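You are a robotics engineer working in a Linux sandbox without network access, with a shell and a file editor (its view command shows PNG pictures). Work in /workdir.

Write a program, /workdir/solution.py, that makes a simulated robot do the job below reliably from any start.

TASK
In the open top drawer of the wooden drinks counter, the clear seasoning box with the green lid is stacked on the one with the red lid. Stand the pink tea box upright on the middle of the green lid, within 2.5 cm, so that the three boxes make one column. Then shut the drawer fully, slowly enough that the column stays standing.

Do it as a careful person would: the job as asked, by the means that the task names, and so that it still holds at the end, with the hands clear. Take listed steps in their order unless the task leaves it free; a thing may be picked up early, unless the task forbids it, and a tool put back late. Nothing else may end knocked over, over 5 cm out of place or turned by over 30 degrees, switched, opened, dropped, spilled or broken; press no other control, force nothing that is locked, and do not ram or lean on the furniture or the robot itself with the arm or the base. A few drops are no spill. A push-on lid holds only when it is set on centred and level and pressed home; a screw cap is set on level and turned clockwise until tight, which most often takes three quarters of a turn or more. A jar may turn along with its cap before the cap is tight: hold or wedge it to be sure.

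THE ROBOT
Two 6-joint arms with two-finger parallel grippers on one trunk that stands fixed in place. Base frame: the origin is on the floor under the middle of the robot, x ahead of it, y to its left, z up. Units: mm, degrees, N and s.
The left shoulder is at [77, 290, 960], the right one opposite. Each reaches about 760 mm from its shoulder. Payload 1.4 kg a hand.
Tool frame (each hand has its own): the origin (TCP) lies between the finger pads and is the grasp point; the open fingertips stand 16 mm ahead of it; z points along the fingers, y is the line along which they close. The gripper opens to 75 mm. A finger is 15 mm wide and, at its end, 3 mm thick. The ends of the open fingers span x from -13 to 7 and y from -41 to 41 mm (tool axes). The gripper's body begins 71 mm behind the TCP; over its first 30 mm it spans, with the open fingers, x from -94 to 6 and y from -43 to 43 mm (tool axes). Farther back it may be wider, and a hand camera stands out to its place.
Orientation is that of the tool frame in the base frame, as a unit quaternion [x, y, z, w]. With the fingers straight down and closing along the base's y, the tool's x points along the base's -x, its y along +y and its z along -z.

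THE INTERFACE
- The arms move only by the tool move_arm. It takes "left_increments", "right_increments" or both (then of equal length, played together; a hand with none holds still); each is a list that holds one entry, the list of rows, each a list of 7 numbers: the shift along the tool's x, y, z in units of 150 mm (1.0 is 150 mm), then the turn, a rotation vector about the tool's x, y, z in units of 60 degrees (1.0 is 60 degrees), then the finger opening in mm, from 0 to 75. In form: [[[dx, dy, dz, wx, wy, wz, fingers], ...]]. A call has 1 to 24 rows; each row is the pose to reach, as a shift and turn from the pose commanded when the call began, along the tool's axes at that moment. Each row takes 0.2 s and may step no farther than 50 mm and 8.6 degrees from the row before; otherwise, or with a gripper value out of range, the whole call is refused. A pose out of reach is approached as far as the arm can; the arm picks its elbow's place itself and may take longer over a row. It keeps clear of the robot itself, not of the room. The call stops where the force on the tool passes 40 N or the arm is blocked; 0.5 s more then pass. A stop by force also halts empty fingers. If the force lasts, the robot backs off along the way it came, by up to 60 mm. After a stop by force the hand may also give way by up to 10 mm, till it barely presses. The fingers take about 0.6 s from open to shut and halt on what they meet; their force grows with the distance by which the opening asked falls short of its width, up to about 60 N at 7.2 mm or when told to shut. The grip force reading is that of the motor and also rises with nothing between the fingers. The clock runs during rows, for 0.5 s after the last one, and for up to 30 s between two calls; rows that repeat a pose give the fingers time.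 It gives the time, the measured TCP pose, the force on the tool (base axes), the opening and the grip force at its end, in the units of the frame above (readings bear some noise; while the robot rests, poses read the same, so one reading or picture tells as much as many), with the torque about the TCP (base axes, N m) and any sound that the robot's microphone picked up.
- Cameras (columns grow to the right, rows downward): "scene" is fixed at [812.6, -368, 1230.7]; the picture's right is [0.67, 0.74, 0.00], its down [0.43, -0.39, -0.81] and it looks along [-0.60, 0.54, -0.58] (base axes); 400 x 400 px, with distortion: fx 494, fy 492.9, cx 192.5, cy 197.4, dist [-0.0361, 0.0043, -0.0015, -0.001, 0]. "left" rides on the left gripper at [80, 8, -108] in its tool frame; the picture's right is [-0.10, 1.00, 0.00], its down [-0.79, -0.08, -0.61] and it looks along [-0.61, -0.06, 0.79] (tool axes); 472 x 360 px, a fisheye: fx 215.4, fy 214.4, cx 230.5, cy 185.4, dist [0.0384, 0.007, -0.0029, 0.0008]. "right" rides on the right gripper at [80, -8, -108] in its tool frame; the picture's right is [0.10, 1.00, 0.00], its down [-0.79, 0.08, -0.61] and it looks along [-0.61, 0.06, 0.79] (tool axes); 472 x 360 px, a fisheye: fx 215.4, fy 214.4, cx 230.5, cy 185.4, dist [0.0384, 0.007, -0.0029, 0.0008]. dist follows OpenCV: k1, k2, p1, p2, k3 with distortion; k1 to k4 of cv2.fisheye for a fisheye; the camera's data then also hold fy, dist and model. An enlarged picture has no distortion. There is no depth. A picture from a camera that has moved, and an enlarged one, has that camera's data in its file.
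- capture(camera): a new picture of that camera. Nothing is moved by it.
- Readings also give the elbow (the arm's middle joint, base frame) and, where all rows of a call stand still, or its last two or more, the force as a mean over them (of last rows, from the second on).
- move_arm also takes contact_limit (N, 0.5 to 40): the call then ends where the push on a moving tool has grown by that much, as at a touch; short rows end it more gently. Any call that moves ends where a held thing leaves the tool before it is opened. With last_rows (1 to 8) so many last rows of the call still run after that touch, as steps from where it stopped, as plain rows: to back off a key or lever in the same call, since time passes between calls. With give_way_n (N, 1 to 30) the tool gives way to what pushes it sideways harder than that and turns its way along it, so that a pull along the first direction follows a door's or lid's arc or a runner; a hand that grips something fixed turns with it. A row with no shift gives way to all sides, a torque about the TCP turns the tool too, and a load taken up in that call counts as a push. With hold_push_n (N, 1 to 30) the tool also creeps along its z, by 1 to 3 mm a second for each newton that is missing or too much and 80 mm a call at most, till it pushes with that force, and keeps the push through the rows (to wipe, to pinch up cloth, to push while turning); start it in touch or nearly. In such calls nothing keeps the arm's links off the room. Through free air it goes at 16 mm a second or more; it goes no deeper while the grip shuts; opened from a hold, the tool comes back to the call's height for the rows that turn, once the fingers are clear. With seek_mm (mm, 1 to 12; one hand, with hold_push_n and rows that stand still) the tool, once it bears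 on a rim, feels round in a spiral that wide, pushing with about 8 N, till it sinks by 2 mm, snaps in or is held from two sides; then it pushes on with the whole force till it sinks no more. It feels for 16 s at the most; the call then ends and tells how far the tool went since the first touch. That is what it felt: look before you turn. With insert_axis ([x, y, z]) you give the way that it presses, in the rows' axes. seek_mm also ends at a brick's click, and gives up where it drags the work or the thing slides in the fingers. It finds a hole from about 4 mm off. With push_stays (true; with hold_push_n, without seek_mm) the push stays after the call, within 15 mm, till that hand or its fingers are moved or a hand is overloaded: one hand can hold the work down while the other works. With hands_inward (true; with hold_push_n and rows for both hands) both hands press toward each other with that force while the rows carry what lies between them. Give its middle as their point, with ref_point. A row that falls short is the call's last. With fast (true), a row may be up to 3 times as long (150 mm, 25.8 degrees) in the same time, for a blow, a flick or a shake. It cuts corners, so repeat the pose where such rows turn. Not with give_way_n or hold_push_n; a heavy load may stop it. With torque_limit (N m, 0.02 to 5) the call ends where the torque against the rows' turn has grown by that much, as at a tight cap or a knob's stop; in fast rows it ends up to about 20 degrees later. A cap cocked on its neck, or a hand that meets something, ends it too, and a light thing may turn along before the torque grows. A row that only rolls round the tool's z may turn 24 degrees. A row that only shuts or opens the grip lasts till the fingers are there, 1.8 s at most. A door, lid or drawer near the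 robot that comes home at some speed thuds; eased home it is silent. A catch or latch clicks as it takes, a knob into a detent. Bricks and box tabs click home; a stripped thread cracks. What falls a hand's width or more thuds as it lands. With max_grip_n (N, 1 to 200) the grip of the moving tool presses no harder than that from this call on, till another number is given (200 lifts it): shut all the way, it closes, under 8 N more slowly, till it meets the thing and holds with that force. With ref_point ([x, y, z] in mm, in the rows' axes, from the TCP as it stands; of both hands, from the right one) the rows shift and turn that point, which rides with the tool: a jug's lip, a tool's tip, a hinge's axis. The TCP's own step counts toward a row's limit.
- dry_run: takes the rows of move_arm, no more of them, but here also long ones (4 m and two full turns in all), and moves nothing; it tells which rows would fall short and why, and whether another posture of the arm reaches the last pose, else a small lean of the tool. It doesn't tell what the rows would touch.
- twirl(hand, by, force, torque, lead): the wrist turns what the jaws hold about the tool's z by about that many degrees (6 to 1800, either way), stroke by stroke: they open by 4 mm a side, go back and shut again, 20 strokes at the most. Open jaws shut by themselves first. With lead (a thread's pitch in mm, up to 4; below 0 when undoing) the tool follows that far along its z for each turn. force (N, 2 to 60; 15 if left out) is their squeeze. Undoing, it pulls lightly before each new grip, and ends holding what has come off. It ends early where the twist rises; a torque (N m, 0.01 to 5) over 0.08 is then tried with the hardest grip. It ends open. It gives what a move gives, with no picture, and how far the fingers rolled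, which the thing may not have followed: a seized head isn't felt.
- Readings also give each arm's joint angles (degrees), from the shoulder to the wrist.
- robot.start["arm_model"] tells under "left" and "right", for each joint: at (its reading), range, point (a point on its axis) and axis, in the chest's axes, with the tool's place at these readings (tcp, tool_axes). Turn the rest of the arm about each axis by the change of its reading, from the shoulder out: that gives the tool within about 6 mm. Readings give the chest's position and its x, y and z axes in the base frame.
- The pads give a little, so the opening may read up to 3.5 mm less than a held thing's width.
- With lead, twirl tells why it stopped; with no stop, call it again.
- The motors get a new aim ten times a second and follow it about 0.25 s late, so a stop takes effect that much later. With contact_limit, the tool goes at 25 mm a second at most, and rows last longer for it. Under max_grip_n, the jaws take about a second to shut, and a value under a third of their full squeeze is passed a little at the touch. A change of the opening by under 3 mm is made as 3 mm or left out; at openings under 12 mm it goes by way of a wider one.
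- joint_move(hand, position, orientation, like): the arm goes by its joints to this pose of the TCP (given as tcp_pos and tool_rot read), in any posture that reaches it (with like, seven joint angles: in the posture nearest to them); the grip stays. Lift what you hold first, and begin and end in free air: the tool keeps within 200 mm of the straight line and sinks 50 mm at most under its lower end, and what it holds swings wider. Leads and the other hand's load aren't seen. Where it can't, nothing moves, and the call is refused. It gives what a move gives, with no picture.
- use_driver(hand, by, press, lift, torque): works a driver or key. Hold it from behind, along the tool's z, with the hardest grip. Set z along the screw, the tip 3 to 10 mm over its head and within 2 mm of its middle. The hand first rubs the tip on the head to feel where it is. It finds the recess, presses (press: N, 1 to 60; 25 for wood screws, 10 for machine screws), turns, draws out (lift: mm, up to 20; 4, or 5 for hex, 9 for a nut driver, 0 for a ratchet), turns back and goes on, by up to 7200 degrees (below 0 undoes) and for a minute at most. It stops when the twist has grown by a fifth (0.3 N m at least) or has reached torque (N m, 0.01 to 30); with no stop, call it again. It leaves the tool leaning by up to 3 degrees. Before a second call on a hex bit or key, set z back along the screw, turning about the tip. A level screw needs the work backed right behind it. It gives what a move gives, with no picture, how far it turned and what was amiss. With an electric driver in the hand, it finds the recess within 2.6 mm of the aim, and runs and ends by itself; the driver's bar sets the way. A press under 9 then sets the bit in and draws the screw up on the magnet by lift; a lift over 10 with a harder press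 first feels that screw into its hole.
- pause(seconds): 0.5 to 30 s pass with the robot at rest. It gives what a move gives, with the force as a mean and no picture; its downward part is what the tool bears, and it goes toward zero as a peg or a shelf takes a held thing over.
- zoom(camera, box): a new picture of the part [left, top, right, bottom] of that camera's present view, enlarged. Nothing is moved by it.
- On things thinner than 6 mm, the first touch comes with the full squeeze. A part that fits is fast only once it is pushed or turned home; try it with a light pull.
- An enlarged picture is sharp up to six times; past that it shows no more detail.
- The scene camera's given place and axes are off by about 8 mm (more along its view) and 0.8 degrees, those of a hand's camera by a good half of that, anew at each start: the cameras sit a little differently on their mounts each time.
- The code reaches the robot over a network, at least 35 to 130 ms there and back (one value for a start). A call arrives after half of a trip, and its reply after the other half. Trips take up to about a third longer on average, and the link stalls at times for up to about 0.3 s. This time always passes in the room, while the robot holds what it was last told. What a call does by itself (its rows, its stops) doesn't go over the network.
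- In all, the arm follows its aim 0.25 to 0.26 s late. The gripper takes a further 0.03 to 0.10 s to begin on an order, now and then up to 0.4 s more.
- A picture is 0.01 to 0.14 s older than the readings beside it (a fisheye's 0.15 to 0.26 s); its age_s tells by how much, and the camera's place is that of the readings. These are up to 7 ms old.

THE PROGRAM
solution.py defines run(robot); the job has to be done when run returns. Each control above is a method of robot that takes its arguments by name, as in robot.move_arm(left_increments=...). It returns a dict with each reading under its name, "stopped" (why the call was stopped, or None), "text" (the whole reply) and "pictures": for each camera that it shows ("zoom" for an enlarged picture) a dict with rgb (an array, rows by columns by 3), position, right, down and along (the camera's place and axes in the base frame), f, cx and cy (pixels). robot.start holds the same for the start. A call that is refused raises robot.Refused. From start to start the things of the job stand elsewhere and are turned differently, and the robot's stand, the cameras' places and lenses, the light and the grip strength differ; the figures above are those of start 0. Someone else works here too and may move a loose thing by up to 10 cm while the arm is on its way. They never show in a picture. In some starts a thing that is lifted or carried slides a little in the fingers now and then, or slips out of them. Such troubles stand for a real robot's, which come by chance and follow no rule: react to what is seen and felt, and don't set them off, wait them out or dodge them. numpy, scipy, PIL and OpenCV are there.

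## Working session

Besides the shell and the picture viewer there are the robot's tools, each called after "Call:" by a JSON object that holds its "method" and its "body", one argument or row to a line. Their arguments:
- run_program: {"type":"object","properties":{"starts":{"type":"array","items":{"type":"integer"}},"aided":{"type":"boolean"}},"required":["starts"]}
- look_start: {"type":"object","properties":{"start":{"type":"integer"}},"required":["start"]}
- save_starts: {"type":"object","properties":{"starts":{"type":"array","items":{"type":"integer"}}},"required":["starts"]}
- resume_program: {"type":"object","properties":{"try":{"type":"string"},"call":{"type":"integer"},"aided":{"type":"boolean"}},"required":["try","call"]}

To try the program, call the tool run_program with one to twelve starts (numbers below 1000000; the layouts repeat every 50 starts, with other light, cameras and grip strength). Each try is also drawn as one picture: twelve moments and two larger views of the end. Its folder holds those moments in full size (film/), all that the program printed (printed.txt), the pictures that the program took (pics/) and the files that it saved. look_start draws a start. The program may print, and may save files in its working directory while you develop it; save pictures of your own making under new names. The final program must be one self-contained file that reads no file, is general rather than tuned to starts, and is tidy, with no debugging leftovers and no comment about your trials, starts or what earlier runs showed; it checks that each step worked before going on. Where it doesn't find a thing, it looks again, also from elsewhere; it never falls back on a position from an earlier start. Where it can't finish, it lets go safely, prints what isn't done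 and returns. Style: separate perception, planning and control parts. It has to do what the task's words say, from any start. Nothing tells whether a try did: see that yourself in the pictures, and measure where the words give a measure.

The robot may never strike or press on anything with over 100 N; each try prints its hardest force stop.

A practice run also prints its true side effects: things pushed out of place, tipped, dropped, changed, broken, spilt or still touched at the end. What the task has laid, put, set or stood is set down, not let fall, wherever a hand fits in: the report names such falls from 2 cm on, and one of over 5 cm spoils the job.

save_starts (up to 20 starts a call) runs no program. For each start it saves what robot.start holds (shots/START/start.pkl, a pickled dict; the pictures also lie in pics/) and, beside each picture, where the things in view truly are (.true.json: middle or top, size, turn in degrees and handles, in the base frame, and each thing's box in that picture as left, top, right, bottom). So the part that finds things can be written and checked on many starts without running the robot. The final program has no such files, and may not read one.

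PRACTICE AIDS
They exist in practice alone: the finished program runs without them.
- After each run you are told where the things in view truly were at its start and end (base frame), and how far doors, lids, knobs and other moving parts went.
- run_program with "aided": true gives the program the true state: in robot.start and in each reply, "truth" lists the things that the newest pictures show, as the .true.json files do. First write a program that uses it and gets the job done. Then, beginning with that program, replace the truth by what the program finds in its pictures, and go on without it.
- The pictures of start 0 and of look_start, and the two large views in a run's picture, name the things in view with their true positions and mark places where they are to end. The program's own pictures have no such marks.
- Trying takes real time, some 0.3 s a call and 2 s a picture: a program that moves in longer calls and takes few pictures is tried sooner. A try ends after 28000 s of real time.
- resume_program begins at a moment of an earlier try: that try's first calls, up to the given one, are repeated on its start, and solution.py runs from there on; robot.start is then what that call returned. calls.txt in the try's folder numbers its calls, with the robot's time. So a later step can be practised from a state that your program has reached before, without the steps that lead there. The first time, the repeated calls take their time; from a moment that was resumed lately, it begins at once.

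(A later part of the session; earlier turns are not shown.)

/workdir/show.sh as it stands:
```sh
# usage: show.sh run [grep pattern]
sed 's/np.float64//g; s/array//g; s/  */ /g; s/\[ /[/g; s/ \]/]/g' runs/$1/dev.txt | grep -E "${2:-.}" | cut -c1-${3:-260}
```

```bash
cd /workdir && cat src/d_plan.py src/e_control.py
```

```text
# ======================================================================================
# Planning (all poses in the drawer frame)
# ======================================================================================

LEAST_ROOM, LEAST_MARGIN = 7.0, 4.0     # from obstacles (mm) and from the joints' ends (degrees)
GRASP_DEPTH = 26.0                      # of the TCP under the top of the tea box
HOVER = GRASP_DEPTH + TIP + 14.0        # of the TCP over its place in the grasp
CARRY = 32.0                            # of the carried box over the lid
DRAG_INSET = 11.0                       # of the dragging fingertip from the edge of the box's top
STAND_OFF = 40.0                        # of the fingertips from the drawer's front before they push
VIEW_HEIGHT = 885.0                     # of the TCP while its camera looks the drawer over
CHANGE_OF_HANDS = 0.2                   # merit that the other hand has to gain over the one named first
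BEAM = Block.spanning((-130, 130), (-420, 420), (820, 890))       # of the robot, in the base frame
TRUNK = Block.spanning((-110, 110), (-110, 110), (0, 1500))


def tool_pose(position, yaw=0.0, lean=0.0, roll=0.0):
    """Fingers down and the camera behind them; lean points them ahead and roll to the left."""
    return pose(position, turn(0, 0, yaw) @ turn(roll, 0, 0) @ turn(0, -lean, 0) @ np.diag([-1.0, 1.0, -1.0]))


def shifted(poses, *shift):
    return pose(shift) @ poses


def difference(goal, start):
    """Shift and rotation vector that lead from one pose to the other."""
    return np.r_[goal[:3, 3] - start[:3, 3], turn_vector(goal[:3, :3] @ start[:3, :3].T)]


def stride(change):
    return max(np.linalg.norm(change[:3]), 4 * np.linalg.norm(change[3:]))


def line(corners, step):
    """Poses along straight lines through the corners, from the first on."""
    poses = [corners[0]]
    for start, goal in zip(corners, corners[1:]):
        change = difference(goal, start)
        count = max(1, int(np.ceil(stride(change) / step)))
        poses += [nudged(start, change * index / count) for index in range(1, count + 1)]
    return np.array(poses)


class Space:
    """Reach and clearance of one arm in a layout; held is the tea box in the tool frame."""

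    def __init__(self, layout, hand, error, gap=OPEN, held=None, ignore=(), least_room=LEAST_ROOM):
        self.frame, self.hand, self.error, self.least_room = layout.frame, hand, error, least_room
        edge = layout.opening - OVERHANG
        blocks = layout.blocks()
        blocks["crockery"] = Block.spanning((edge + 15, edge + 500), (-700, 700), (WORKTOP_TOP, 970))
        blocks["counter"] = Block.spanning((layout.opening - 30, edge + 500), (-700, 700), (0, PANEL_FOOT))
        for side in (-1, 1):
            blocks[f"doors {side}"] = Block.spanning((layout.opening - 35, edge + 500), (side * 200, side * 700),
                                                     (0, WORKTOP_UNDER))
        blocks["handle"] = Block.spanning((-35, 0), (-90, 90), (690, 712))
        blocks["beam"], blocks["trunk"] = (part.moved(inverse(self.frame)) for part in (BEAM, TRUNK))
        self.blocks = {name: block for name, block in blocks.items() if name not in ignore}
        self.points, self.radii = hand_balls(hand, gap)
        if held is not None:
            grid = np.array(list(itertools.product(np.linspace(-1, 1, 7), (-1, 0, 1), (-1, 0, 1))))
            self.points = np.vstack([self.points, transform(held.pose, grid * held.half)])
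            self.radii = np.r_[self.radii, np.zeros(len(grid))]

    def margin(self, tools):
        """Distance of the joints from their ends at each of these poses."""
        return Posture(self.hand, nudged(self.frame @ tools, -self.error)).margin

    def room(self, tools, names=None):
        """Clearance of the arm, from all bodies or from the named ones, at each of these poses."""
        middles, radii = Posture(self.hand, self.frame @ tools).balls()
        points = np.concatenate([self.points @ np.swapaxes(tools[..., :3, :3], -1, -2) + tools[..., None, :3, 3],
                                 transform(inverse(self.frame), middles)], -2)
        radii = np.r_[self.radii, radii]
        return np.min([(self.blocks[name].distance(points) - radii).min(-1) for name in names or self.blocks], 0)

    def reach(self, tools):
        """How easily each row of poses is reached: under 0 it is not, and 1 is with room to spare."""
        return np.minimum((self.margin(tools).min(-1) - LEAST_MARGIN) / 5, 1)

    def ease(self, tools):
        """The same, with clearance taken into account."""
        ease = self.reach(tools)
        for column in range(tools.shape[1]):
            able = ease >= 0
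            if able.any():
                ease[able] = np.minimum(ease[able], (self.room(tools[able, column]) - self.least_room) / 8)
        return ease

    def route(self, start, goal):
        """Corners of a short way between two poses that keeps clear, or None."""
        ends = np.array([start, goal])
        rooms, least_margin = self.room(ends), min(LEAST_MARGIN, self.margin(ends).min())

        def lack(poses):
            """By how much the poses fall short of the reach and room that are wanted, less so near the ends."""
            from_ends = np.linalg.norm(poses[..., None, :3, 3] - ends[:, :3, 3], axis=-1)
            wanted = np.minimum((rooms + 0.1 * from_ends).min(-1), 25)
            return np.maximum(np.maximum(wanted - self.room(poses), 4 * (least_margin - self.margin(poses))), 0)

        way = line(ends, max(18.0, stride(difference(goal, start)) / 14))
        if len(way) < 3 or lack(line(ends, 10.0)).max() < 2:
            return ends
        offsets = np.array(list(itertools.product((0, -1, 1), repeat=3)))
        for step in (45, 45, 30, 20, 13, 8, 5, 3):
            options = np.array([shifted(way[1:-1], *(step * offset)) for offset in offsets]).swapaxes(0, 1)
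            way[1:-1] = tautest(start, options, goal, 5 * lack(options) ** 2)
        poses = line(way, 10.0)
        clear = self.room(poses).min() > min(rooms.min(), LEAST_ROOM) - 2.5
        return way if clear and self.margin(poses).min() > min(least_margin, 1) - 1 else None


def tautest(start, options, goal, costs):
    """One pose of each row of options, so that they cost least and make short, even steps from start to goal."""
    def strain(first, second):
        squares = ((first[:, None, :3, 3] - second[:, :3, 3]) ** 2).sum(-1)
        return squares * (1 + squares / 2500)

    totals, choices = strain(start[None], options[0])[0] + costs[0], []
    for before, row, cost in zip(options, options[1:], costs[1:]):
        sums = totals[:, None] + strain(before, row)
        choices.append(sums.argmin(0))
        totals = sums.min(0) + cost
    chosen = [np.argmin(totals + strain(goal[None], options[-1])[0])]
    for choice in reversed(choices):
        chosen.insert(0, choice[chosen[0]])
    return options[np.arange(len(options)), chosen]


@dataclass
class Plan:
    """A hand and its pose in the tea box's frame: for a grasp, or for a fingertip on the top."""
    hand: str
    tool: np.ndarray
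    merit: float
    yaw_on_lid: float = None          # if the box is grasped
    shift: np.ndarray = None          # if it is dragged


def on_lid(layout, yaw):
    """Pose of the tea box as it is to stand on the lid."""
    return level_pose(*layout.lid[:2], layout.lid[2] + yaw, LID_TOP + TEA_SIZE[2] / 2)


def drawn_back(tools):
    return tools @ pose((0, 0, -HOVER - 10))


def plan_pick(layout, errors):
    """The best grasp of the tea box, where it stands, with which a hand also reaches the lid; or None."""
    flips = [flip for flip in (0, 180) if abs(wrap(layout.tea[2] + flip)) < 125]
    ways = np.array(list(itertools.product(flips, range(-30, 46, 3), range(-40, 41, 8))), float)
    grasps = np.array([tool_pose((offset, 0, TEA_SIZE[2] / 2 - GRASP_DEPTH), flip, lean) for flip, lean, offset in ways])
    costs = (ways[:, 2] / 36) ** 2 + np.abs(ways[:, 1]) / 150
    taking = layout.blocks()["tea"].pose @ grasps
    taking = np.stack([taking, shifted(taking, 0, 0, HOVER)], 1)
    best = None
    for yaw, (rank, hand) in itertools.product((0, -15, 15), enumerate(errors)):
        space = Space(layout, hand, errors[hand], ignore=("tea",))
        placing = np.array([on_lid(layout, yaw + flip) for flip in ways[:, 0]]) @ grasps
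        tools = np.concatenate([taking, np.stack([placing, shifted(placing, 0, 0, CARRY), drawn_back(placing)], 1)], 1)
        reach, cost = space.reach(tools), costs + abs(yaw) / 25 + rank * CHANGE_OF_HANDS
        hopeful = np.flatnonzero((reach >= 0) & (reach - cost > (best.merit if best else -np.inf)))
        if len(hopeful):
            ease = space.ease(tools[hopeful])
            merits = np.where(ease >= 0, ease - cost[hopeful], -np.inf)
            if merits.max() > (best.merit if best else -np.inf):
                index = hopeful[merits.argmax()]
                best = Plan(hand, grasps[index], merits.max(), yaw_on_lid=yaw + ways[index, 0])
    return best


def can_lift_out(layout, error, pick):
    """Whether the grasped box has a way up between the drawer's front and the worktop."""
    box = layout.blocks()["tea"]
    space = Space(replace(layout, tea=None), pick.hand, error, TEA_SIZE[1], Block(inverse(pick.tool), box.half))
    return space.route(shifted(box.pose @ pick.tool, 0, 0, CARRY),
                       shifted(on_lid(layout, pick.yaw_on_lid) @ pick.tool, 0, 0, CARRY)) is not None


def plan_place(layout, hand, error, held, box):
    """The tool pose that best stands the held box at this pose or close to it; or None."""
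    ways = np.array(list(itertools.product((-8, 0, 8), (-8, 0, 8), range(-24, 25, 8), range(-12, 13, 3))), float)
    tools = np.array([box @ level_pose(*way[:3]) @ pose(axes=turn(0, way[3], 0)) for way in ways]) @ inverse(held.pose)
    ease = Space(layout, hand, error).ease(np.stack([tools, shifted(tools, 0, 0, CARRY), drawn_back(tools)], 1))
    merits = np.where(ease > -0.5, 2 * np.minimum(ease, 0.5), -np.inf) - np.abs(ways) @ (0.08, 0.12, 0.02, 0.15)
    return tools[merits.argmax()] if np.isfinite(merits.max()) else None


def good_spots(layout, errors):
    """Rows of u, v and merit for the places on the drawer's floor from which the tea box could be picked."""
    layout, us, spots = replace(layout, tea_size=TEA_SIZE, tea_foot=FLOOR), np.arange(135, 241, 15), []
    for v in (48, 65, 84):
        picks = [plan_pick(replace(layout, tea=np.array([u, v, 0.0])), errors) for u in us]
        merits = np.convolve([pick.merit if pick else -2.5 for pick in picks], (0.25, 0.5, 0.25), "valid")
        spots += [(u, v, merit) for u, merit, pick in zip(us[1:], merits, picks[1:]) if pick]
    return np.array(spots)


def drag_goals(layout, spots):
    """(worth, shift) of the straight slides that leave the tea box in a better place, best first."""
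    def worth(place):
        return np.max(spots[:, 2] - np.linalg.norm(spots[:, :2] - place, axis=1) / 30)

    blocks, here = layout.blocks(), layout.tea[:2]
    rim = transform(blocks["tea"].pose, np.array(list(itertools.product(np.linspace(-1, 1, 9), (-1, 0, 1), (0,))))
                    * blocks["tea"].half)

    def room(shift):
        return min(blocks[name].distance(rim + shift).min() for name in ("front", "left wall", "right wall", "stack"))

    angles = np.radians(np.arange(0, 360, 15))
    shifts = [np.r_[spot[:2] - here, 0] for spot in spots]
    shifts += [length * np.array([np.cos(angle), np.sin(angle), 0]) for angle in angles for length in (25, 40, 60)]
    goals = [(worth(here + shift[:2]) - np.linalg.norm(shift) / 250, shift) for shift in shifts
             if np.linalg.norm(shift) > 12 and all(room(part * shift) > min(room(0), 8) - 1 for part in (0.3, 0.6, 1))]
    return sorted((goal for goal in goals if goal[0] > min(worth(here) + 0.3, spots[:, 2].max() - 0.6)),
                  key=lambda goal: -goal[0])


def fingertip(tool):
    """The corner of a fingertip, in the tool frame, that touches a box's top when the open hand leans this way."""
    return np.array([-7 * np.sign(tool[2, 0]), OPEN / 2 * np.sign(tool[2, 1]), TIP])


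def plan_drag(layout, errors, spots):
    """The best way to slide the tea box toward the spots by a fingertip on its top, or None."""
    box = layout.blocks()["tea"]
    ways = np.array(list(itertools.product((-1, 1), range(-52, 53, 13), range(-32, 41, 8), (20, 27), (-14, 0, 14))))
    points = np.c_[ways[:, 1], ways[:, 0] * (box.half[1] - DRAG_INSET), np.full(len(ways), box.half[2])]
    touches = [tool_pose(point, yaw, lean, side * roll) for point, (side, _, lean, roll, yaw) in zip(points, ways)]
    touches = np.array([touch @ pose(-fingertip(touch)) for touch in touches])
    costs = (ways[:, 1] / 70) ** 2 + (ways[:, 2] / 70) ** 2 + np.abs(ways[:, 4]) / 100
    starts, goals, best = box.pose @ touches, drag_goals(layout, spots), None
    for rank, hand in enumerate(errors):
        space = Space(layout, hand, errors[hand], ignore=("tea",))
        ease = space.ease(np.stack([starts, shifted(starts, 0, 0, 30)], 1))
        for worth, shift in goals:
            way = shift[:2] @ box.pose[:2, :2] / np.linalg.norm(shift) + 1e-9
            ahead = ((np.sign(way) * box.half[:2] - points[:, :2]) / way).min(1)
            gain = worth - costs + np.minimum(ahead - 60, 0) / 40 - rank * CHANGE_OF_HANDS
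            hopeful = np.flatnonzero((ease >= 0) & (ahead > 48) & (ease + gain > (best.merit if best else -np.inf)))
            if len(hopeful):
                ends = shifted(starts[hopeful], *shift)
                both = np.minimum(ease[hopeful], space.ease(np.stack([ends, shifted(ends, 0, 0, 30)], 1)))
                merits = np.where(both >= 0, both + gain[hopeful], -np.inf)
                if merits.max() > (best.merit if best else -np.inf):
                    best = Plan(hand, touches[hopeful[merits.argmax()]], merits.max(), shift=shift)
    return best


def plan_step(layout, errors, spots):
    """What to do with the tea box next: to pick it or, from where that is awkward, to drag it; or None."""
    pick = plan_pick(layout, errors)
    if pick and not can_lift_out(layout, errors[pick.hand], pick):
        pick = None
    if layout.tea_on_lid or not len(spots) or (pick and pick.merit > spots[:, 2].max() - 0.9):
        return pick
    return plan_drag(layout, errors, spots) or pick


def plan_view(layout, hand, error, near=(125, 20)):
    """A pose over the drawer from which this hand's camera sees into it."""
    ways = np.array(list(itertools.product(range(35, 176, 15), range(-70, 111, 15), (-30, -15, 0), (0, 8, 16, 24))))
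    tools = np.array([tool_pose((u, v, VIEW_HEIGHT), yaw, lean) for u, v, yaw, lean in ways])
    costs = (((ways - (*near, 0, 0)) / (60, 60, 40, 25)) ** 2).sum(1)
    return tools[np.argmax(4 * Space(layout, hand, error, least_room=35).ease(tools[:, None]) - costs)]


def plan_push(layout, errors):
    """The hand, and its poses with the shut fingertips on the drawer's front when open and when shut; or None."""
    aims = np.array(list(itertools.product(range(-45, 46, 15), range(10, 91, 10))), float)
    drawer, best = ("panel", "handle", "front", "left wall", "right wall", "floor", "lid", "stack", "tea"), None
    for hand in SHOULDERS:
        before = Space(layout, hand, errors[hand], gap=0)
        behind = Space(layout, hand, errors[hand], gap=0, ignore=drawer, least_room=20)
        for v, z, spin in itertools.product(range(-135, 136, 45), (660, 745), (0, -90, 90, 180)):
            tools = np.array([tool_pose((0, v, z), *aim) @ pose((0, 0, -TIP), turn(0, 0, spin)) for aim in aims])
            lever = np.linalg.norm((tools[:, :3, :3] @ ((0, 0, TIP) - WRIST))[:, 1:], axis=1)
            firsts = before.ease(np.stack([shifted(tools, -back, 0, 0) for back in (16, STAND_OFF)], 1))
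            lasts = np.minimum(behind.ease(shifted(tools, layout.opening, 0, 0)[:, None]),
                               behind.reach(shifted(tools, layout.opening + 20, 0, 0)[:, None]))
            lasts[before.room(shifted(tools, -16, 0, 0), ("panel", "handle")) < LEAST_ROOM] = -1
            firsts, lasts = (np.where(ease >= 0, ease - lever / 80, -np.inf) for ease in (firsts, lasts))
            merits = firsts[:, None] + lasts - np.linalg.norm(aims[:, None] - aims, axis=-1) / 100 - abs(v) / 500
            first, last = np.unravel_index(merits.argmax(), merits.shape)
            if merits[first, last] > (best[0] if best else -np.inf):
                ends = [tools[first], shifted(tools[last], layout.opening, 0, 0)]
                if behind.ease(line(ends, 40)[None])[0] >= 0:
                    best = (merits[first, last], hand, ends)
    return best and best[1:]


# ======================================================================================
# Control
# ======================================================================================

ROW_TIME, MOST_ROWS, LONGEST_ROW = 0.2, 24, 34.0
GRIP_FORCE, TEA_WEIGHT = 16.0, 1.9
PARKED = {"left": tool_pose((235, 310, 1000)), "right": tool_pose((235, -310, 1000))}
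LOOKOUTS = [tool_pose((x, y, 1010), yaw, 10) for x, y, yaw in ((420, -120, 20), (480, -30, 40), (380, 30, 0), (450, -220, -25))]


class Arm:
    """One arm, moved by its true poses in the base frame; error leads from its readings to those."""

    def __init__(self, robot, hand):
        self.robot, self.hand = robot, hand
        self.take(robot.start)
        self.command, self.opening, self.held = self.read, OPEN, None
        self.error, self.doubt = np.zeros(6), 30.0
        picture = robot.start["pictures"][hand]
        self.given_mount = inverse(self.read) @ View(picture).pose
        mount = find_mount(picture, self.read)
        self.mount = self.given_mount if mount is None else mount

    def take(self, reply):
        self.read = pose(reply[self.hand + "_tcp_pos"], Rotation.from_quat(reply[self.hand + "_tool_rot"]).as_matrix())
        self.gap, self.force = reply[self.hand + "_finger_gap"], np.array(reply[self.hand + "_wrist_force"])

    @property
    def pose(self):
        return nudged(self.read, self.error)

    @property
    def lag(self):
        return difference(self.read, self.command)

    @property
    def grips_tea(self):
        return self.opening == 0 and -8 < self.gap - TEA_SIZE[1] < 5

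    def view(self, picture=None):
        """A picture of the hand's camera, new unless one is given."""
        view = View(picture or self.robot.capture(camera=self.hand)["pictures"][self.hand])
        view.mask_hand(self.mount, self.gap)
        self.read = view.pose @ inverse(self.given_mount)
        return view

    def play(self, aims, **options):
        """Command these poses of the readings, a row for each and more where they lie far apart."""
        aims = line([self.command, *aims], LONGEST_ROW)[1:]
        for first in range(0, len(aims), MOST_ROWS):
            part, before = aims[first:first + MOST_ROWS], self.read
            steps = inverse(self.command) @ part
            rows = [[*(step[:3, 3] / 150).tolist(), *(turn_vector(step[:3, :3]) / 60).tolist(), float(self.opening)]
                    for step in steps]
            reply = self.robot.move_arm(**{self.hand + "_increments": [rows]}, **options)
            self.take(reply)
            self.command = part[-1]
            self.doubt = min(self.doubt + 0.04 * stride(difference(self.read, before)), max(self.doubt, 18))
            if reply["stopped"]:
                self.command = self.read
                raise Setback(reply["stopped"])
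            if "out of reach" in reply["text"]:
                self.command = self.aim(self.pose, difference(self.read, before))
                raise Setback("a pose was out of reach")
            if self.held is not None and not self.grips_tea:
                raise Setback("the tea box has left the fingers")

    def aim(self, goal, way, force=(0, 0, 0), tip=(0, 0, 0)):
        """The command that brings the tool, going this way, to a true pose where its tip pushes with a force."""
        if self.held is not None:
            force, tip = (0, 0, TEA_WEIGHT), self.held.pose[:3, 3]
        goal = nudged(goal, -self.error)
        return nudged(goal, Posture(self.hand, goal).overshoot(way, np.array(force), transform(goal, tip)))

    def follow(self, corners, speed):
        """Go through these true poses in free air."""
        poses = line([self.pose, *corners], speed * ROW_TIME)
        aims = [self.aim(goal, difference(goal, start)) for start, goal in zip(poses, poses[1:])]
        self.play([self.aim(poses[0], difference(poses[1], poses[0])), *aims, aims[-1]])

    def recalibrate(self, goal):
        """Mend the record of the command, which a stop may have spoilt, after a free move to this pose."""
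        miss = difference(goal, self.pose)
        if stride(miss) > 10:
            self.command = nudged(self.command, -miss)

    def advance(self, goal, speed):
        """Go to a true pose with the command as far ahead of the tool as it is now."""
        aims = line([self.command, nudged(goal, -self.error - self.lag)], speed * ROW_TIME)
        self.play([*aims[1:], aims[-1]])

    def line_up(self, goal):
        """Creep down to a near pose till the fingers straddle it; not back up, where friction makes steps unsure."""
        for _ in range(5):
            goal = shifted(goal, 0, 0, min(self.pose[2, 3] - goal[2, 3], 0))
            miss = difference(goal, self.pose)
            if abs(miss[:3] @ goal[:3, 1]) < 1.5 and stride(miss) < 6:
                return
            self.advance(goal, 40)

    def press_along(self, goals, forces, tip):
        """Take the tip through true poses, a row for each, while it pushes with these forces."""
        way = difference(goals[-1], goals[0])
        self.play([self.aim(goal, way, force, tip) for goal, force in zip(goals, forces)])

    def lower(self, goal):
        """Lower the held box toward a true pose until something bears it; whether something did."""
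        self.follow([shifted(goal, 0, 0, 16)], 50)
        stalls = 0
        for _ in range(10):
            height = self.pose[2, 3] - goal[2, 3]
            self.advance(shifted(goal, 0, 0, height - 7), 25)
            stalls = stalls + 1 if self.pose[2, 3] - goal[2, 3] > height - 2.5 else 0
            if stalls > (height > 7) + (height > 12):
                return True
        return False

    def grip(self, opening):
        self.opening, self.held = opening, None
        self.play([self.command] * 6, max_grip_n=GRIP_FORCE)
```

```bash
cd /workdir && cat src/f_job.py; cat devhooks.py dev2.py; cat q3.py q6.py dbg.py; ls runs
```

```text
# ======================================================================================
# The job
# ======================================================================================

MOST_ROUNDS = 16
PUSH_SPEED, CREEP_SPEED, CREEP_STEP = 45.0, 4.0, 4.0
HOME_PUSH = 9.0                   # beyond the force that moves the drawer, at its stop
SHUT_WITHIN = 15.0                # of where the drawer's stop was reckoned to be
DRAG_PRESS, FLOOR_FRICTION, DRAG_SLIP = 5.5, 0.45, 1.1
WELL_CENTRED = 12.0               # of the tea box on the lid


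class Job:
    def __init__(self, robot):
        self.robot = robot
        self.arms = {hand: Arm(robot, hand) for hand in SHOULDERS}
        self.arm, self.layout, self.taken_from = self.arms["right"], None, None

    @property
    def errors(self):
        """The error of each arm's readings, with the working hand first."""
        return {arm.hand: arm.error for arm in (self.arm, *self.arms.values())}

    @property
    def here(self):
        """Pose of the working hand in the drawer frame."""
        return inverse(self.layout.frame) @ self.arm.pose

    def space(self, **options):
        return Space(self.layout, self.arm.hand, self.arm.error, self.arm.gap, self.arm.held, **options)

    def scene_view(self):
        return View(self.robot.capture(camera="scene")["pictures"]["scene"])

    # ---------------------------------------------------------------------------- looking

    def find_things(self):
        """Find the drawer, best by the scene camera; failing that by a hand's, from one place after another."""
        found = []
        for hand, arm in self.arms.items():
            found.append(find_drawer(arm.view(self.robot.start["pictures"][hand]), arm.pose @ arm.mount, (2, 1.5)))
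            arm.follow([PARKED[hand]], 200)
        view = self.scene_view()
        found.append(find_drawer(view, view.pose, (6, 0.6), [layout.drawer for layout in found if layout]))
        self.layout = next((layout for layout in reversed(found) if layout), None)
        for lookout in LOOKOUTS:
            if self.layout is None:
                self.arm.follow([lookout], 150)
                self.layout = find_drawer(self.arm.view(), self.arm.pose @ self.arm.mount, (2, 1.5))
        if self.layout is None:
            raise Trouble("the drawer with the green lid was not found")

    def look(self, afresh=False):
        """Bring the layout and the working arm's error up to date; whether the picture allowed it."""
        arm = self.arm
        view = arm.view()
        if arm.held is not None:
            arm.held = find_held(view, arm.mount, arm.held) or arm.held
            view.mask_block(arm.held.moved(inverse(arm.mount)))
        found = track(view, arm.pose @ arm.mount, self.layout, arm.doubt, afresh)
        if found:
            camera, self.layout = found
            arm.error, arm.doubt = difference(camera @ inverse(arm.mount), arm.read), 3.0
        return bool(found)

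    def survey(self):
        """Look the drawer over from above, from several places if need be."""
        for near in ((125, 20), (125, 90), (170, -40), (60, 20)):
            self.move(plan_view(self.layout, self.arm.hand, self.arm.error, near))
            if self.look(afresh=True) and self.layout.tea is not None:
                return
        raise Trouble("the tea box was not found in the drawer")

    # ----------------------------------------------------------------------------- moving

    def way_to(self, goal):
        way = self.space().route(self.here, goal)
        if way is None:
            raise Setback("no clear way for the hand")
        return way

    def move(self, goal, speed=130):
        """Go to a pose in the open."""
        self.arm.follow(self.layout.frame @ np.array(self.way_to(goal)[1:]), speed)
        self.arm.recalibrate(self.layout.frame @ goal)

    def work_with(self, hand):
        if self.arm.hand != hand and stride(difference(self.arm.pose, PARKED[self.arm.hand])) > 50:
            self.move(inverse(self.layout.frame) @ PARKED[self.arm.hand], 200)
        self.arm = self.arms[hand]

    def travel(self, goal):
        """Go to the pose that goal() gives, and look again wherever the room gets tight."""
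        for _ in range(10):
            poses = line(self.way_to(goal()), 10.0)
            gone = 10.0 * np.arange(len(poses))
            tight = (self.space().room(poses) < self.arm.doubt + 0.08 * gone) & (gone > 50)
            count = tight.argmax() if tight.any() else len(poses)
            self.arm.follow(self.layout.frame @ poses[count - 1:0:-2][::-1], 110)
            if stride(difference(poses[count - 1], self.here)) > 22:
                raise Setback("something held the hand up")
            self.look()
            if count == len(poses) and stride(difference(goal(), poses[-1])) < 12:
                return
        raise Setback("the hand did not get to its place")

    def hover(self, tool, height):
        """Bring the hand to this height over a pose that is given in the tea box's frame."""
        planned = self.layout.tea

        def above(extra):
            if self.layout.tea is None or np.linalg.norm(wrap(self.layout.tea - planned, 180)) > 12:
                raise Setback("the tea box has been moved")
            if abs(self.layout.tea[2] - planned[2]) > 90:
                self.layout.tea[2] = planned[2] + wrap(self.layout.tea[2] - planned[2], 180)
            return shifted(self.layout.blocks()["tea"].pose @ tool, 0, 0, height + extra)

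        self.travel(lambda: above(30))
        self.arm.follow([self.layout.frame @ above(8)], 60)
        self.look()
        self.arm.line_up(self.layout.frame @ above(0))
        return above(-height)

    # ----------------------------------------------------------------------- the tea box

    def pick(self, plan):
        """Grasp the tea box and lift it clear of what it stood on."""
        arm = self.arm
        grasp = self.layout.frame @ self.hover(plan.tool, HOVER - 6)
        arm.advance(grasp, 45)
        if 4 < arm.pose[2, 3] - grasp[2, 3] < 22:
            arm.advance(grasp, 30)
        if arm.pose[2, 3] - grasp[2, 3] < 12:
            arm.grip(0)
        if not arm.grips_tea:
            arm.grip(OPEN)
            arm.follow([shifted(grasp, 0, 0, HOVER)], 60)
            raise Setback("the fingers did not get hold of the tea box")
        box = self.layout.blocks()["tea"]
        arm.held, self.taken_from = Block(inverse(plan.tool), box.half), box.pose
        self.layout = replace(self.layout, tea=None)
        arm.follow([shifted(grasp, 0, 0, 35)], 60)
        self.look()

    def placing(self, box):
        tool = plan_place(self.layout, self.arm.hand, self.arm.error, self.arm.held, box)
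        if tool is None:
            raise Setback("the place for the tea box is out of reach with this grasp")
        return tool

    def carry_to_lid(self, plan):
        """Raise the held box beside the stack, take it across and stand it on the lid."""
        def target():
            return on_lid(self.layout, plan.yaw_on_lid)

        aside = self.here[1, 3] - self.layout.lid[1]
        beside = shifted(self.placing(target()), 0, aside, CARRY)
        if abs(aside) > 60 and self.space().ease(beside[None, None])[0] >= 0:
            self.travel(lambda: beside)
        self.set_down(target, LID_TOP)

    def set_down(self, target, foot):
        """Stand the held box at the pose that target() gives, let go of it and draw the hand back."""
        arm = self.arm
        self.travel(lambda: shifted(self.placing(target()), 0, 0, CARRY))
        if not arm.lower(self.layout.frame @ self.placing(target())):
            raise Setback("nothing bore the tea box where it was to stand")
        box = self.here @ arm.held.pose
        arm.grip(OPEN)
        self.layout = replace(self.layout, tea=np.r_[box[:2, 3], np.degrees(np.arctan2(box[1, 0], box[0, 0]))],
                              tea_foot=foot)
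        arm.follow([drawn_back(arm.pose)], 60)

    def free_hand(self):
        """After a setback, put back the tea box if it is still held, and open the fingers."""
        arm = self.arm
        if arm.held is not None:
            arm.take(self.robot.pause(seconds=1.0))
        if arm.held is not None and arm.grips_tea:
            self.look()
            self.set_down(lambda: self.taken_from, self.layout.tea_foot)
        elif arm.opening != OPEN:
            arm.grip(OPEN)

    def drag(self, plan):
        """Slide the tea box over the drawer's floor by a fingertip on its top."""
        arm, frame = self.arm, self.layout.frame
        touch = frame @ self.hover(plan.tool, 7)
        shift, tip = frame[:3, :3] @ plan.shift, fingertip(plan.tool)
        down = np.array((0, 0, -DRAG_PRESS))
        pull = down + FLOOR_FRICTION * (DRAG_PRESS + TEA_WEIGHT) * shift / np.linalg.norm(shift)
        arm.advance(touch, 25)
        arm.press_along([touch] * 6, np.linspace(0 * down, (down + pull) / 2, 6), tip)
        height = transform(arm.pose, tip)[2]
        print("touch", difference(self.here, inverse(frame) @ touch), transform(self.here, tip) - transform(inverse(frame) @ touch, tip))
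        stations = line([touch, shifted(touch, *(DRAG_SLIP * shift))], 20)
        for start, goal in zip(stations, stations[1:]):
            goals = line([start, goal], 5)
            arm.press_along(goals, [pull] * len(goals), tip)
            print("drag", difference(self.here, inverse(frame) @ goal), transform(self.here, tip) - transform(inverse(frame) @ goal, tip))
            if abs(transform(arm.pose, tip)[2] - height) > 7:
                break
        arm.press_along([arm.pose] * 4, np.linspace(down, 0 * down, 4), tip)
        self.layout = replace(self.layout, tea=self.layout.tea + plan.shift)
        arm.follow([shifted(arm.pose, 0, 0, 30)], 60)

    def column_stands(self):
        return self.layout.tea_on_lid and np.linalg.norm((self.layout.tea - self.layout.lid)[:2]) < WELL_CENTRED

    def build_column(self):
        spots = good_spots(self.layout, self.errors)
        plan = self.layout.tea is not None and plan_step(self.layout, self.errors, spots)
        self.work_with(plan.hand if plan else "right")
        for _ in range(MOST_ROUNDS):
            try:
                self.free_hand()
                self.survey()
                if self.column_stands():
                    return
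                if self.layout.tea_size != TEA_SIZE:
                    raise Trouble("the tea box has fallen over")
                plan = plan_step(self.layout, self.errors, spots)
                if plan is None:
                    raise Trouble("no hand can get at the tea box")
                if plan.hand != self.arm.hand:
                    self.work_with(plan.hand)
                elif plan.shift is not None:
                    self.drag(plan)
                else:
                    self.pick(plan)
                    self.carry_to_lid(plan)
            except Setback as setback:
                print(f"Trying again: {setback}.")
        raise Trouble("the tea box did not come to stand on the lid")

    # ------------------------------------------------------------------------ the drawer

    def push_drawer(self):
        """Push the drawer's front with the shut fingers, creeping at the end, until it bears against its stop."""
        plan = plan_push(self.layout, self.errors)
        if plan is None:
            raise Trouble("no hand can push the drawer all the way")
        hand, (first, last) = plan
        self.work_with(hand)
        arm, frame, opening = self.arm, self.layout.frame, self.layout.opening
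        if arm.doubt > 20:
            self.move(plan_view(self.layout, hand, arm.error))
            self.look()

        def at(depth):
            part = np.clip(depth / max(opening, 1), 0, 1)
            return frame @ shifted(nudged(first, part * difference(last, first)), depth - part * opening, 0, 0)

        def depth():
            return transform(inverse(frame) @ arm.pose, (0, 0, TIP))[0]

        arm.grip(0)
        self.move(shifted(first, -STAND_OFF, 0, 0))
        arm.advance(at(-15), 45)
        reached, running_forces = depth(), [0.0]
        try:
            for _ in range(50):
                step = min(40, opening - 14 - reached) if reached < opening - 20 else CREEP_STEP
                arm.advance(at(reached + step), PUSH_SPEED if step > CREEP_STEP else CREEP_SPEED)
                moved, reached, force = depth() - reached, depth(), -arm.force @ frame[:3, 0]
                print("push", round(depth(), 1), "off", difference(arm.pose, at(depth())), "F", arm.force @ frame[:3, :3])
                if moved > 0.4 * step:
                    running_forces.append(force)
                elif force > np.median(running_forces) + HOME_PUSH:
                    break
        finally:
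            self.layout = self.layout.pushed_in(np.clip(reached, 0, opening))
            arm.follow([at(reached - 80)], 80)
        if self.layout.opening > SHUT_WITHIN:
            raise Setback(f"the drawer stopped {self.layout.opening:.0f} mm short of shut")

    def shut_drawer(self):
        for _ in range(3):
            try:
                return self.push_drawer()
            except Setback as setback:
                print(f"Trying again: {setback}.")
        raise Trouble("the drawer could not be pushed home")

    def withdraw(self):
        """Let go of whatever is held, and take the working hand out of the way."""
        if self.layout is not None:
            self.free_hand()
            self.move(inverse(self.layout.frame) @ PARKED[self.arm.hand], 170)


def run(robot):
    job = Job(robot)
    try:
        job.find_things()
        job.build_column()
        job.shut_drawer()
    except (Trouble, robot.Refused) as trouble:
        print(f"Not done: {trouble}.")
    try:
        job.withdraw()
    except (Trouble, robot.Refused) as trouble:
        print(f"The hand could not be drawn back all the way: {trouble}.")


# ---- dev hooks ----
import pickle as _pk, time as _time
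np.set_printoptions(suppress=True, precision=1, linewidth=200)
_LOG=[]
class _Wrap:
    def __init__(s,r): s._r=r; s.start=r.start; s.Refused=r.Refused; _LOG.append(('start',{},r.start)); s.n=0
    def __getattr__(s,k):
        f=getattr(s._r,k)
        def g(**kw):
            r=f(**kw); s.n+=1; _LOG.append((k,kw,r))
            if k=='move_arm':
                for h in('left','right'):
                    if h+'_increments' in kw:
                        rows=kw[h+'_increments'][0]
                        print('   #%d t%.1f %s rows %d d %s'%(s.n,r['t'],h,len(rows),np.array(rows[-1][:3])*150),'at',r[h+'_tcp_pos'],'F',r[h+'_wrist_force'],'gap',r[h+'_finger_gap'],r[h+'_grasp_force'],{a:b for a,b in kw.items() if 'incr' not in a} or '',r['stopped'] or '',
                              [l for l in r['text'].split('\n') if not l.startswith(('t:','left_','right_','chest','left joints','right joints','truth'))and l] or '')
            return r
        return g
def _draw(view,blocks,s=2):
    im=cv2.resize(np.ascontiguousarray(view.rgb[...,::-1]),None,fx=s,fy=s,interpolation=cv2.INTER_CUBIC)
    o=Outline(view,blocks)
    if o.points:
        off=o.search(3)
        for p,f in zip(o.pixels,off):
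            cv2.circle(im,tuple(((p+.5)*s).astype(int).tolist()),1,(255,255,0) if abs(f)<2 else (0,0,255),-1)
    return im
def _truth(name='lotus tea box'):
    for k,kw,r in _LOG[::-1]:
        t=r.get('truth')
        if t:
            for x in (t['things'] if isinstance(t,dict) else t):
                if x['name']==name: return x

_TF=[None]
def _tf():
    d=_truth('top drawer of the drinks counter')
    if d and _TF[0] is None:
        u=-np.array(d['axis']);u/=np.linalg.norm(u);H=np.array(d['handles'][0])+27.4*u
        _TF[0]=level_pose(H[0],H[1],np.degrees(np.arctan2(u[1],u[0])))
    return _TF[0]
_DBG={}
def _patch():
    g=globals()
    r0=g['refine']
    def refine(view,camera,layout,*a,**k):
        o=r0(view,camera,layout,*a,**k);_DBG['last']=(view,o);return o
    g['refine']=refine
    l0=Job.look
    def look(s,*a,**k):
        d0=s.arm.doubt;st=dict(layout=dict(vars(s.layout)),error=s.arm.error.copy(),doubt=d0,held=None if s.arm.held is None else s.arm.held.pose,gap=s.arm.gap,mount=s.arm.mount,given=s.arm.given_mount,hand=s.arm.hand,a=a,k=k)
        ok=l0(s,*a,**k);view,(cam,L,fit)=_DBG['last'];t=_truth();L=s.layout;_LOG.append(('look',{},st))
        tf=_tf()
        print('LOOK #%d'%s.robot.n,'ok' if ok else 'FAIL','d%.0f'%d0,'err',s.arm.error,'at',s.here[:3,3],'lid',L.lid,'op%.0f'%L.opening,'tea',L.tea,L.tea_foot,L.tea_size if L.tea_size!=TEA_SIZE else '',
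              'TRUE',t and tf is not None and (transform(inverse(tf),t['centre']),round(wrap(t['yaw']-np.degrees(np.arctan2(tf[1,0],tf[0,0])),180)),t.get('tilt')),' '.join('%s%.2f/%d'%(k[:2],fit.support(k),fit.due[k]) for k in fit.due),
              '' if s.arm.held is None else ('HELD',s.arm.held.pose[:3,3],'box',(s.here@s.arm.held.pose)[:3,3],turn_vector((s.here@s.arm.held.pose)[:3,:3])))
        im=_draw(view,seen_from(cam,L))
        if s.arm.held is not None:
            b=s.arm.held.moved(inverse(s.arm.mount))
            for p in view.pixels(b.corners()): cv2.circle(im,tuple(((p+.5)*2).astype(int).tolist()),4,(0,255,255),1)
        cv2.imwrite('o_%03d.png'%s.robot.n,im)
        return ok
    Job.look=look
    for name in ('plan_step','plan_push'):
        def mk(f,name):
            def w(*a,**k):
                t0=_time.time();o=f(*a,**k)
                if isinstance(o,Plan):print('PLAN',o.hand,'m%.1f'%o.merit,'z',o.tool[:3,2]*10,'x',o.tool[:3,0]*10,'p',o.tool[:3,3],'shift',o.shift,'%.1fs'%(_time.time()-t0))
                else:print('PLAN',name,o and (o[0],[(t[:3,2]*10,t[:3,3]) for t in o[1]]))
                return o
            return w
        g[name]=mk(g[name],name)
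    f0=Job.find_things
    def ft(s):
        f0(s);tf=_tf();print('FOUND',s.layout,'TRUE',tf is not None and tf[:2,3])
    Job.find_things=ft
_patch()
_run=run
def run(robot):
    import sys,traceback
    robot=_Wrap(robot);out=sys.stdout;sys.stdout=open('dev.txt','w')
    try:_run(robot)
    except Exception:traceback.print_exc(file=sys.stdout);print('Not done: CRASH')
    finally:
        _pk.dump(_LOG,open('log.pkl','wb'));sys.stdout.close();sys.stdout=out
        print(''.join(l[:110]+'\n' for l in open('dev.txt').read().split('\n') if l.startswith(('Not done','Trying')))[-500:])
import pickle,sys,numpy as np
from dbg import *
def states(run):
    L=pickle.load(open(f'runs/{run}/log.pkl','rb'));n=0;out={};last=None
    for k,kw,r in L:
        if k=='start':continue
        if k=='look': out[n]=(r,last,lastmove);continue
        n+=1;last=r
        if k=='move_arm':lastmove=r
    return out
if __name__=='__main__':
  for run,n in(('014_start7',33),('014_start7',92),('014_start17',39)):
    S=states(run)
    if n not in S: print(S.keys());continue
    st,cap,mv=S[n]
    lay=Layout(**st['layout']);hand=st['hand'];held=Block(st['held'],np.array(TEA_SIZE)/2)
    here=inverse(lay.frame)@nudged(toolpose(mv,hand),st['error'])
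    sp=Space(lay,hand,st['error'],st['gap'],held)
    tool=plan_place(lay,hand,st['error'],held,on_lid(lay,0))
    beside=shifted(tool,0,here[1,3]-lay.lid[1],CARRY)
    print(run,n,'here',here[:3,3],'beside',beside[:3,3],'ease',sp.ease(beside[None,None]),'room',sp.room(np.array([here,beside])),'margin',sp.margin(np.array([here,beside])))
    for g in(beside,shifted(tool,0,0,CARRY)):
        w=sp.route(here,g);print(' route',w and [p[:3,3] for p in w])
        P=line([here,g],12);print(' room',sp.room(P),'\n margin',sp.margin(P))
        print({k:round(sp.room(P,[k]).min(),1) for k in sp.blocks})
# re-run find_tea on all logged survey looks
import glob,sys
from q3 import *
for d in sorted(glob.glob('runs/01[4-9]*/log.pkl')+glob.glob('runs/0[2-9]*/log.pkl')):
    run=d.split('/')[1]
    if len(sys.argv)>1 and not any(a in run for a in sys.argv[1:]):continue
    for n,(st,cap,mv) in states(run).items():
        if not st['k'].get('afresh'):continue
        h=st['hand'];view=View(cap['pictures'][h]);view.mask_hand(st['mount'],st['gap'])
        cam=nudged(view.pose@inverse(st['given']),st['error'])@st['mount']
        o=track(view,cam,Layout(**st['layout']),st['doubt'],True)
        t=cap.get('truth');t=t and [x for x in (t['things'] if isinstance(t,dict) else t) if x['name']=='lotus tea box']
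        if o is None or o[1].tea is None: print(run,n,'NONE',t and t[0]['centre']);continue
        L=o[1];z=L.tea_foot+L.tea_size[2]/2
        if not t or abs(z-t[0]['centre'][2])>3.6 or L.tea_size!=TEA_SIZE: print(run,n,L.tea,L.tea_size,z,t and t[0]['centre'])
print('done')
from sol import *
import sol
from truth import *
from mont import mont
np.set_printoptions(suppress=True,precision=1,linewidth=170)
def toolpose(r,h): return pose(r[h+'_tcp_pos'],Rotation.from_quat(r[h+'_tool_rot']).as_matrix())
def draw(view,blocks,s=2):
    im=cv2.resize(np.ascontiguousarray(view.rgb[...,::-1]),None,fx=s,fy=s,interpolation=cv2.INTER_CUBIC)
    o=Outline(view,blocks)
    if o.points:
        off=o.search(3)
        for p,f in zip(o.pixels,off):
            cv2.circle(im,tuple(((p+.5)*s).astype(int).tolist()),1,(255,255,0) if abs(f)<2 else (0,0,255),-1)
    return im
def truelayout(T):
    d=T['top drawer of the drinks counter'];u=-np.array(d['axis']);u/=np.linalg.norm(u);H=np.array(d['handles'][0])+28*u
    yaw=np.degrees(np.arctan2(u[1],u[0]));L=Layout(np.array([H[0],H[1],yaw]),d['now']);inv=inverse(L.frame)
    if 'lid of the sugar box' in T:L.lid=np.array([*transform(inv,T['lid of the sugar box']['centre'])[:2],wrap(T['sugar box']['yaw']-90-yaw,180) if 'sugar box' in T else 0])
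    if 'lotus tea box' in T:t=T['lotus tea box'];L.tea=np.array([*transform(inv,t['centre'])[:2],wrap(t['yaw']-yaw,180)])
    return L
003_start0
004_start25
005_start2
006_start0
006_start6
006_start9
007_start0
007_start22
007_start25
008_start12
009_start12
010_start0
010_start22
011_start22
012_start19
012_start29
013_start13
013_start28
014_start13
014_start17
014_start2
014_start22
014_start3
014_start7
015_start1
015_start10
015_start15
015_start18
015_start2
015_start26
015_start5
015_start7
```

```bash
cd /workdir && cat q7.py; sh show.sh 015_start7 "LOOK|PLAN|Not|Try" 230 | tail -22; time python q6.py
```

```text
from q3 import *
S=states('015_start7')
for n in (41,43,45,47,5):
    st,cap,mv=S[n];v=View(cap['pictures']['left'])
    if n==41:
        for (x,y) in((130,110),(150,160),(170,90),(185,160),(240,100),(340,100),(100,90),(250,200),(40,290),(400,280)):
            print((x,y),v.rgb[y-2:y+3,x-2:x+3].reshape(-1,3).mean(0),'%.3f %.3f'%(v.magenta[y-2:y+3,x-2:x+3].mean(),v.warm[y,x]))
    cv2.imwrite(f'/tmp/m{n}.png',np.hstack([v.rgb[...,::-1],np.repeat(np.clip(v.magenta*1500+40,0,255).astype(np.uint8)[...,None],3,2)]))
cv2.imwrite('m.png',np.vstack([cv2.imread(f'/tmp/m{n}.png') for n in(41,43,5)]))
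PLAN left m1.3 z [1.4 3.4 -9.3] x [-9.9 0.5 -1.3] p [-8.3 -19.5 40.5] shift [8.6 -22.4 0.] 1.2s
LOOK #5 ok d30 err [-2.4 -7.9 0.5 -0.9 -3.3 1.7] at [116.8 16.9 885.5] lid [132.5 -75. 0.2] op300 tea [170.1 105.2 -0.2] 574.0 TRUE (([170.6, 103.2, 611.]), 0, 0) pa1.00/121 le0.98/345 ri0.59/341 wo0.58/260 li1.00/222 te0.97/233 
PLAN left m1.6 z [1.4 3.4 -9.3] x [-9.9 0.5 -1.3] p [-8.3 -19.5 40.5] shift [9.9 -21.2 0.] 0.6s
LOOK #7 ok d11 err [-1.6 -10.6 -3.7 -0.9 -3.5 1.2] at [157.4 78.7 695.1] lid [132.6 -74.9 0.3] op300 tea [170. 104.7 -0.3] 574.0 TRUE (([170.6, 103.2, 611.]), 0, 0) wo1.00/63 li1.00/159 te0.87/447 
LOOK #9 ok d3 err [-1.5 -10.2 -3.8 -0.8 -3.5 1.3] at [161.6 84.6 689.1] lid [132.6 -74.8 0.3] op300 tea [169.9 104.3 -0.5] 574.0 TRUE (([170.6, 103.2, 611.]), 0, 0) wo1.00/62 li1.00/119 te0.87/466 
LOOK #11 ok d4 err [-0.8 -9.6 -3.2 -0.6 -3.5 1.4] at [162.7 81.4 668.6] lid [132.6 -74.8 0.3] op299 tea [170. 104.1 -0.5] 574.0 TRUE (([170.6, 103.2, 611.]), 0, 0) wo1.00/29 li0.94/80 te0.92/472 
LOOK #20 ok d15 err [-2.3 -7.8 -1.2 -0.6 -3.3 1.7] at [126.9 22.2 885.8] lid [132.1 -75.1 0.1] op300 tea [181.5 76.6 0.8] 574.0 TRUE (([182.6, 77.1, 611.]), 1, 0) pa0.97/81 le0.98/358 ri0.60/354 wo0.57/271 li1.00/225 te0.97/230 
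PLAN left m0.9 z [3.1 0. -9.5] x [-9.5 0. -3.1] p [0. 0. 11.5] shift None 0.9s
LOOK #22 ok d11 err [-4.1 -10.8 3.1 -1. -3.8 1.5] at [176.7 76. 706.9] lid [132.1 -75.2 0.1] op300 tea [181.6 76.8 0.7] 574.0 TRUE (([182.6, 77.1, 611.]), 1, 0) wo1.00/72 li1.00/180 te0.84/450 
LOOK #24 ok d4 err [-4.4 -11.6 4.6 -0.2 -3.7 1.5] at [179.5 75.3 682.6] lid [132.2 -75.2 0.] op299 tea [181.6 77.1 0.5] 574.0 TRUE (([182.6, 77.1, 611.]), 1, 0) wo1.00/17 li0.97/142 te0.88/500 
LOOK #29 FAIL d7 err [-4.4 -11.6 4.6 -0.2 -3.7 1.5] at [179.1 81.4 655.6] lid [132.2 -75.2 0.] op299 tea None 574.0 TRUE (([179.8, 82.7, 644.]), 1, 1) li0.85/90 ('HELD', ([4.8, -0.1, 12.2]), 'box', ([178.2, 81.4, 642.5]), ([0.6, 0
LOOK #31 ok d13 err [-3.6 -10.3 2.4 -1.2 -3.5 2.] at [131.2 82.4 792.9] lid [132.2 -75.2 0.1] op299 tea None 574.0 TRUE (([129.6, 82. , 783.]), 0, 1) le1.00/324 ri0.49/193 wo1.00/144 li1.00/262 ('HELD', ([4.9, 0.1, 11.7]), 'box', 
LOOK #33 ok d9 err [-4.8 -10.2 1.6 -1.6 -3.4 1.6] at [131.8 -74.6 796.6] lid [132.2 -75.2 0.1] op299 tea None 574.0 TRUE (([129.6, -75. , 786.]), 0, 1) le1.00/138 ri0.93/338 wo1.00/133 ('HELD', ([4.9, -0.3, 12.2]), 'box', ([130.8,
LOOK #41 ok d12 err [-3.1 -9.2 -0.7 -0.7 -3.4 1.5] at [128. 18.9 881.8] lid [132.2 -75.4 0.] op299 tea None 714.5 TRUE (([131.7, -78.5, 755.]), 0, 0) pa1.00/53 le1.00/355 ri0.58/356 wo0.59/272 li0.34/230 
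LOOK #43 FAIL d6 err [-3.1 -9.2 -0.7 -0.7 -3.4 1.5] at [127.3 94.5 883.9] lid [132.2 -75.4 0.] op299 tea None 714.5 TRUE (([131.7, -78.5, 755.]), 0, 0) pa0.90/57 le0.97/296 ri0.49/292 wo0.61/268 
LOOK #45 FAIL d11 err [-3.1 -9.2 -0.7 -0.7 -3.4 1.5] at [155. -25.3 887.3] lid [132.2 -75.4 0.] op299 tea None 714.5 TRUE (([131.7, -78.5, 755.]), 0, 0) le0.99/278 ri0.98/364 wo0.58/307 
LOOK #47 FAIL d15 err [-3.1 -9.2 -0.7 -0.7 -3.4 1.5] at [64.5 19.9 883.9] lid [132.2 -75.4 0.] op299 tea None 714.5 TRUE (([131.7, -78.5, 755.]), 0, 0) pa0.99/716 le1.00/239 ri0.61/240 wo1.00/117 
Not done: the tea box was not found in the drawer.
015_start7 41 NONE [493.0, 36.0, 755.0]
015_start7 43 NONE [493.0, 36.0, 755.0]
015_start7 45 NONE [493.0, 36.0, 755.0]
015_start7 47 NONE [493.0, 36.0, 755.0]
done
real	1m4.551s
user	1m5.415s
sys	0m1.432s
```

```bash
cd /workdir && sh show.sh 015_start10 "push|Not|Try|PLAN" 200 | tail -40; sh show.sh 015_start15 "push|Not|Try|force" 200 | tail -30
```

```text
PLAN left m-0.3 z [3.2 -4. -8.6] x [-9.2 0.9 -3.8] p [-3.1 18.5 41.1] shift [40. 0. 0.] 0.4s
PLAN left m-0.0 z [3.2 -4. -8.6] x [-9.2 0.9 -3.8] p [-3.1 18.5 41.1] shift [40. 0. 0.] 0.4s
PLAN right m-0.5 z [7.1 0. -7.1] x [-7.1 0. -7.1] p [-24. 0. 11.5] shift None 0.8s
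PLAN right m-0.4 z [7.1 0. -7.1] x [-7.1 0. -7.1] p [-24. 0. 11.5] shift None 0.8s
PLAN plan_push ('left', [(([7.5, -4.3, -5.]), ([-12. , 51.9, 753.])), (([9.7, -2.6, -0.]), ([286.6, 49.1, 745.]))])
push 7.3 off [-1. 1.1 -5.4 0.1 -0.3 -1.1] F [-6.3 -3.8 -1.9]
push 18.3 off [1.7 -1.5 -5.4 -0.4 -0.4 -1.9] F [-13.4 0.1 -2.]
Trying again: the drawer stopped 284 mm short of shut.
PLAN plan_push ('left', [(([8.5, -4.9, -1.7]), ([-13.6, 52.9, 747.8])), (([9.7, -2.6, -0.]), ([268.3, 49.1, 745.]))])
push -0.3 off [0.5 -0.3 1.4 0.1 -1.2 -1.4] F [-9.7 -0.7 -2.5]
Trying again: the drawer stopped 284 mm short of shut.
PLAN plan_push ('left', [(([8.5, -4.9, -1.7]), ([-13.6, 52.9, 747.8])), (([9.7, -2.6, -0.]), ([268.3, 49.1, 745.]))])
push 0.1 off [1.5 -1.2 2.1 -0. -0.8 -1.6] F [-9.8 -0.7 -2.8]
Trying again: the drawer stopped 284 mm short of shut.
Not done: the drawer could not be pushed home.
Trying again: stopped in row 7 (left hand): the held thing left the tool; the commanded pose is now the measured one.
PLAN plan_push ('right', [(([8.7, 0. , -5.]), ([-13.9, -135. , 753.])), (([9.5, -2.5, -1.7]), ([286.2, -130.9, 747.8]))])
push 13.5 off [0.1 -0.2 0.5 0.8 1. -0.1] F [-11.3 -1.3 6.4]
push 55.9 off [-0.9 0.5 0.7 0.2 -0.1 0.4] F [-9.9 -0.9 6.8]
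push 97.1 off [-1.6 1. 1.1 0.3 -0.5 1.] F [-10.8 0.1 8.1]
push 140.1 off [-2. 1.5 2.1 -0.1 -0.3 0.8] F [-11.8 0.6 7.]
push 181.9 off [-2.7 2.2 2.9 0.3 -0.3 0.5] F [-11.7 0.9 7.]
push 225.9 off [-0.7 0.2 4.1 0.4 0. 0.9] F [-7.3 0.7 2.5]
push 268.0 off [-1.4 1.2 4.4 0.3 -0.9 0.1] F [-13.6 2.6 7.5]
push 289.1 off [-0.8 0.7 4.6 0.2 -0.2 0.] F [-15.6 3.3 8.7]
 #62 t131.3 right rows 9 d [0.1 -3.8 5.] at [620.5, 109.2, 761.4] F [1.1, 1.4, -1.4] gap 0.4 0.0 stopped in row 8 (right hand): the force on the tool passed its limit at 40 N (the readings are from af
Trying again: stopped in row 8 (right hand): the force on the tool passed its limit at 40 N (the readings are from after the stop); the commanded pose is now the measured one.
PLAN plan_push ('left', [(([9.7, -2.6, -0.]), ([-15.5, -85.9, 745.])), (([9.7, -2.6, -0.]), ([-2.7, -85.9, 745.]))])
push -0.7 off [-1.5 1.5 -3.1 0.3 0.4 0.2] F [-0.5 3. 1.9]
push 2.5 off [-0.4 0.4 -2.5 0.2 0.5 -0.2] F [0.1 -0.3 -1.5]
push 5.0 off [-1.1 1.1 -3.5 -0.1 0.5 -0.] F [-0.9 0.9 -0.2]
push 5.4 off [-0.9 0.9 -3.3 0. 0.5 -0.2] F [-2.9 2. -1.9]
push 5.8 off [-0.6 0.6 -2.9 0.1 0.7 0.2] F [-5.6 6.3 0.4]
push 6.0 off [-0.6 0.5 -2.7 0.3 0.8 0.5] F [-6.2 6.3 2.1]
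push 6.8 off [-0.6 0.5 -2.5 0.1 0.5 0.4] F [-7. 4.4 -0.8]
push 7.1 off [-0.6 0.6 -2.2 -0.1 0.5 0.4] F [-9.2 2.9 -2.3]
push 7.6 off [-0.8 0.8 -2.2 -0. 0.3 0.1] F [-10.7 2.3 -1.2]
```

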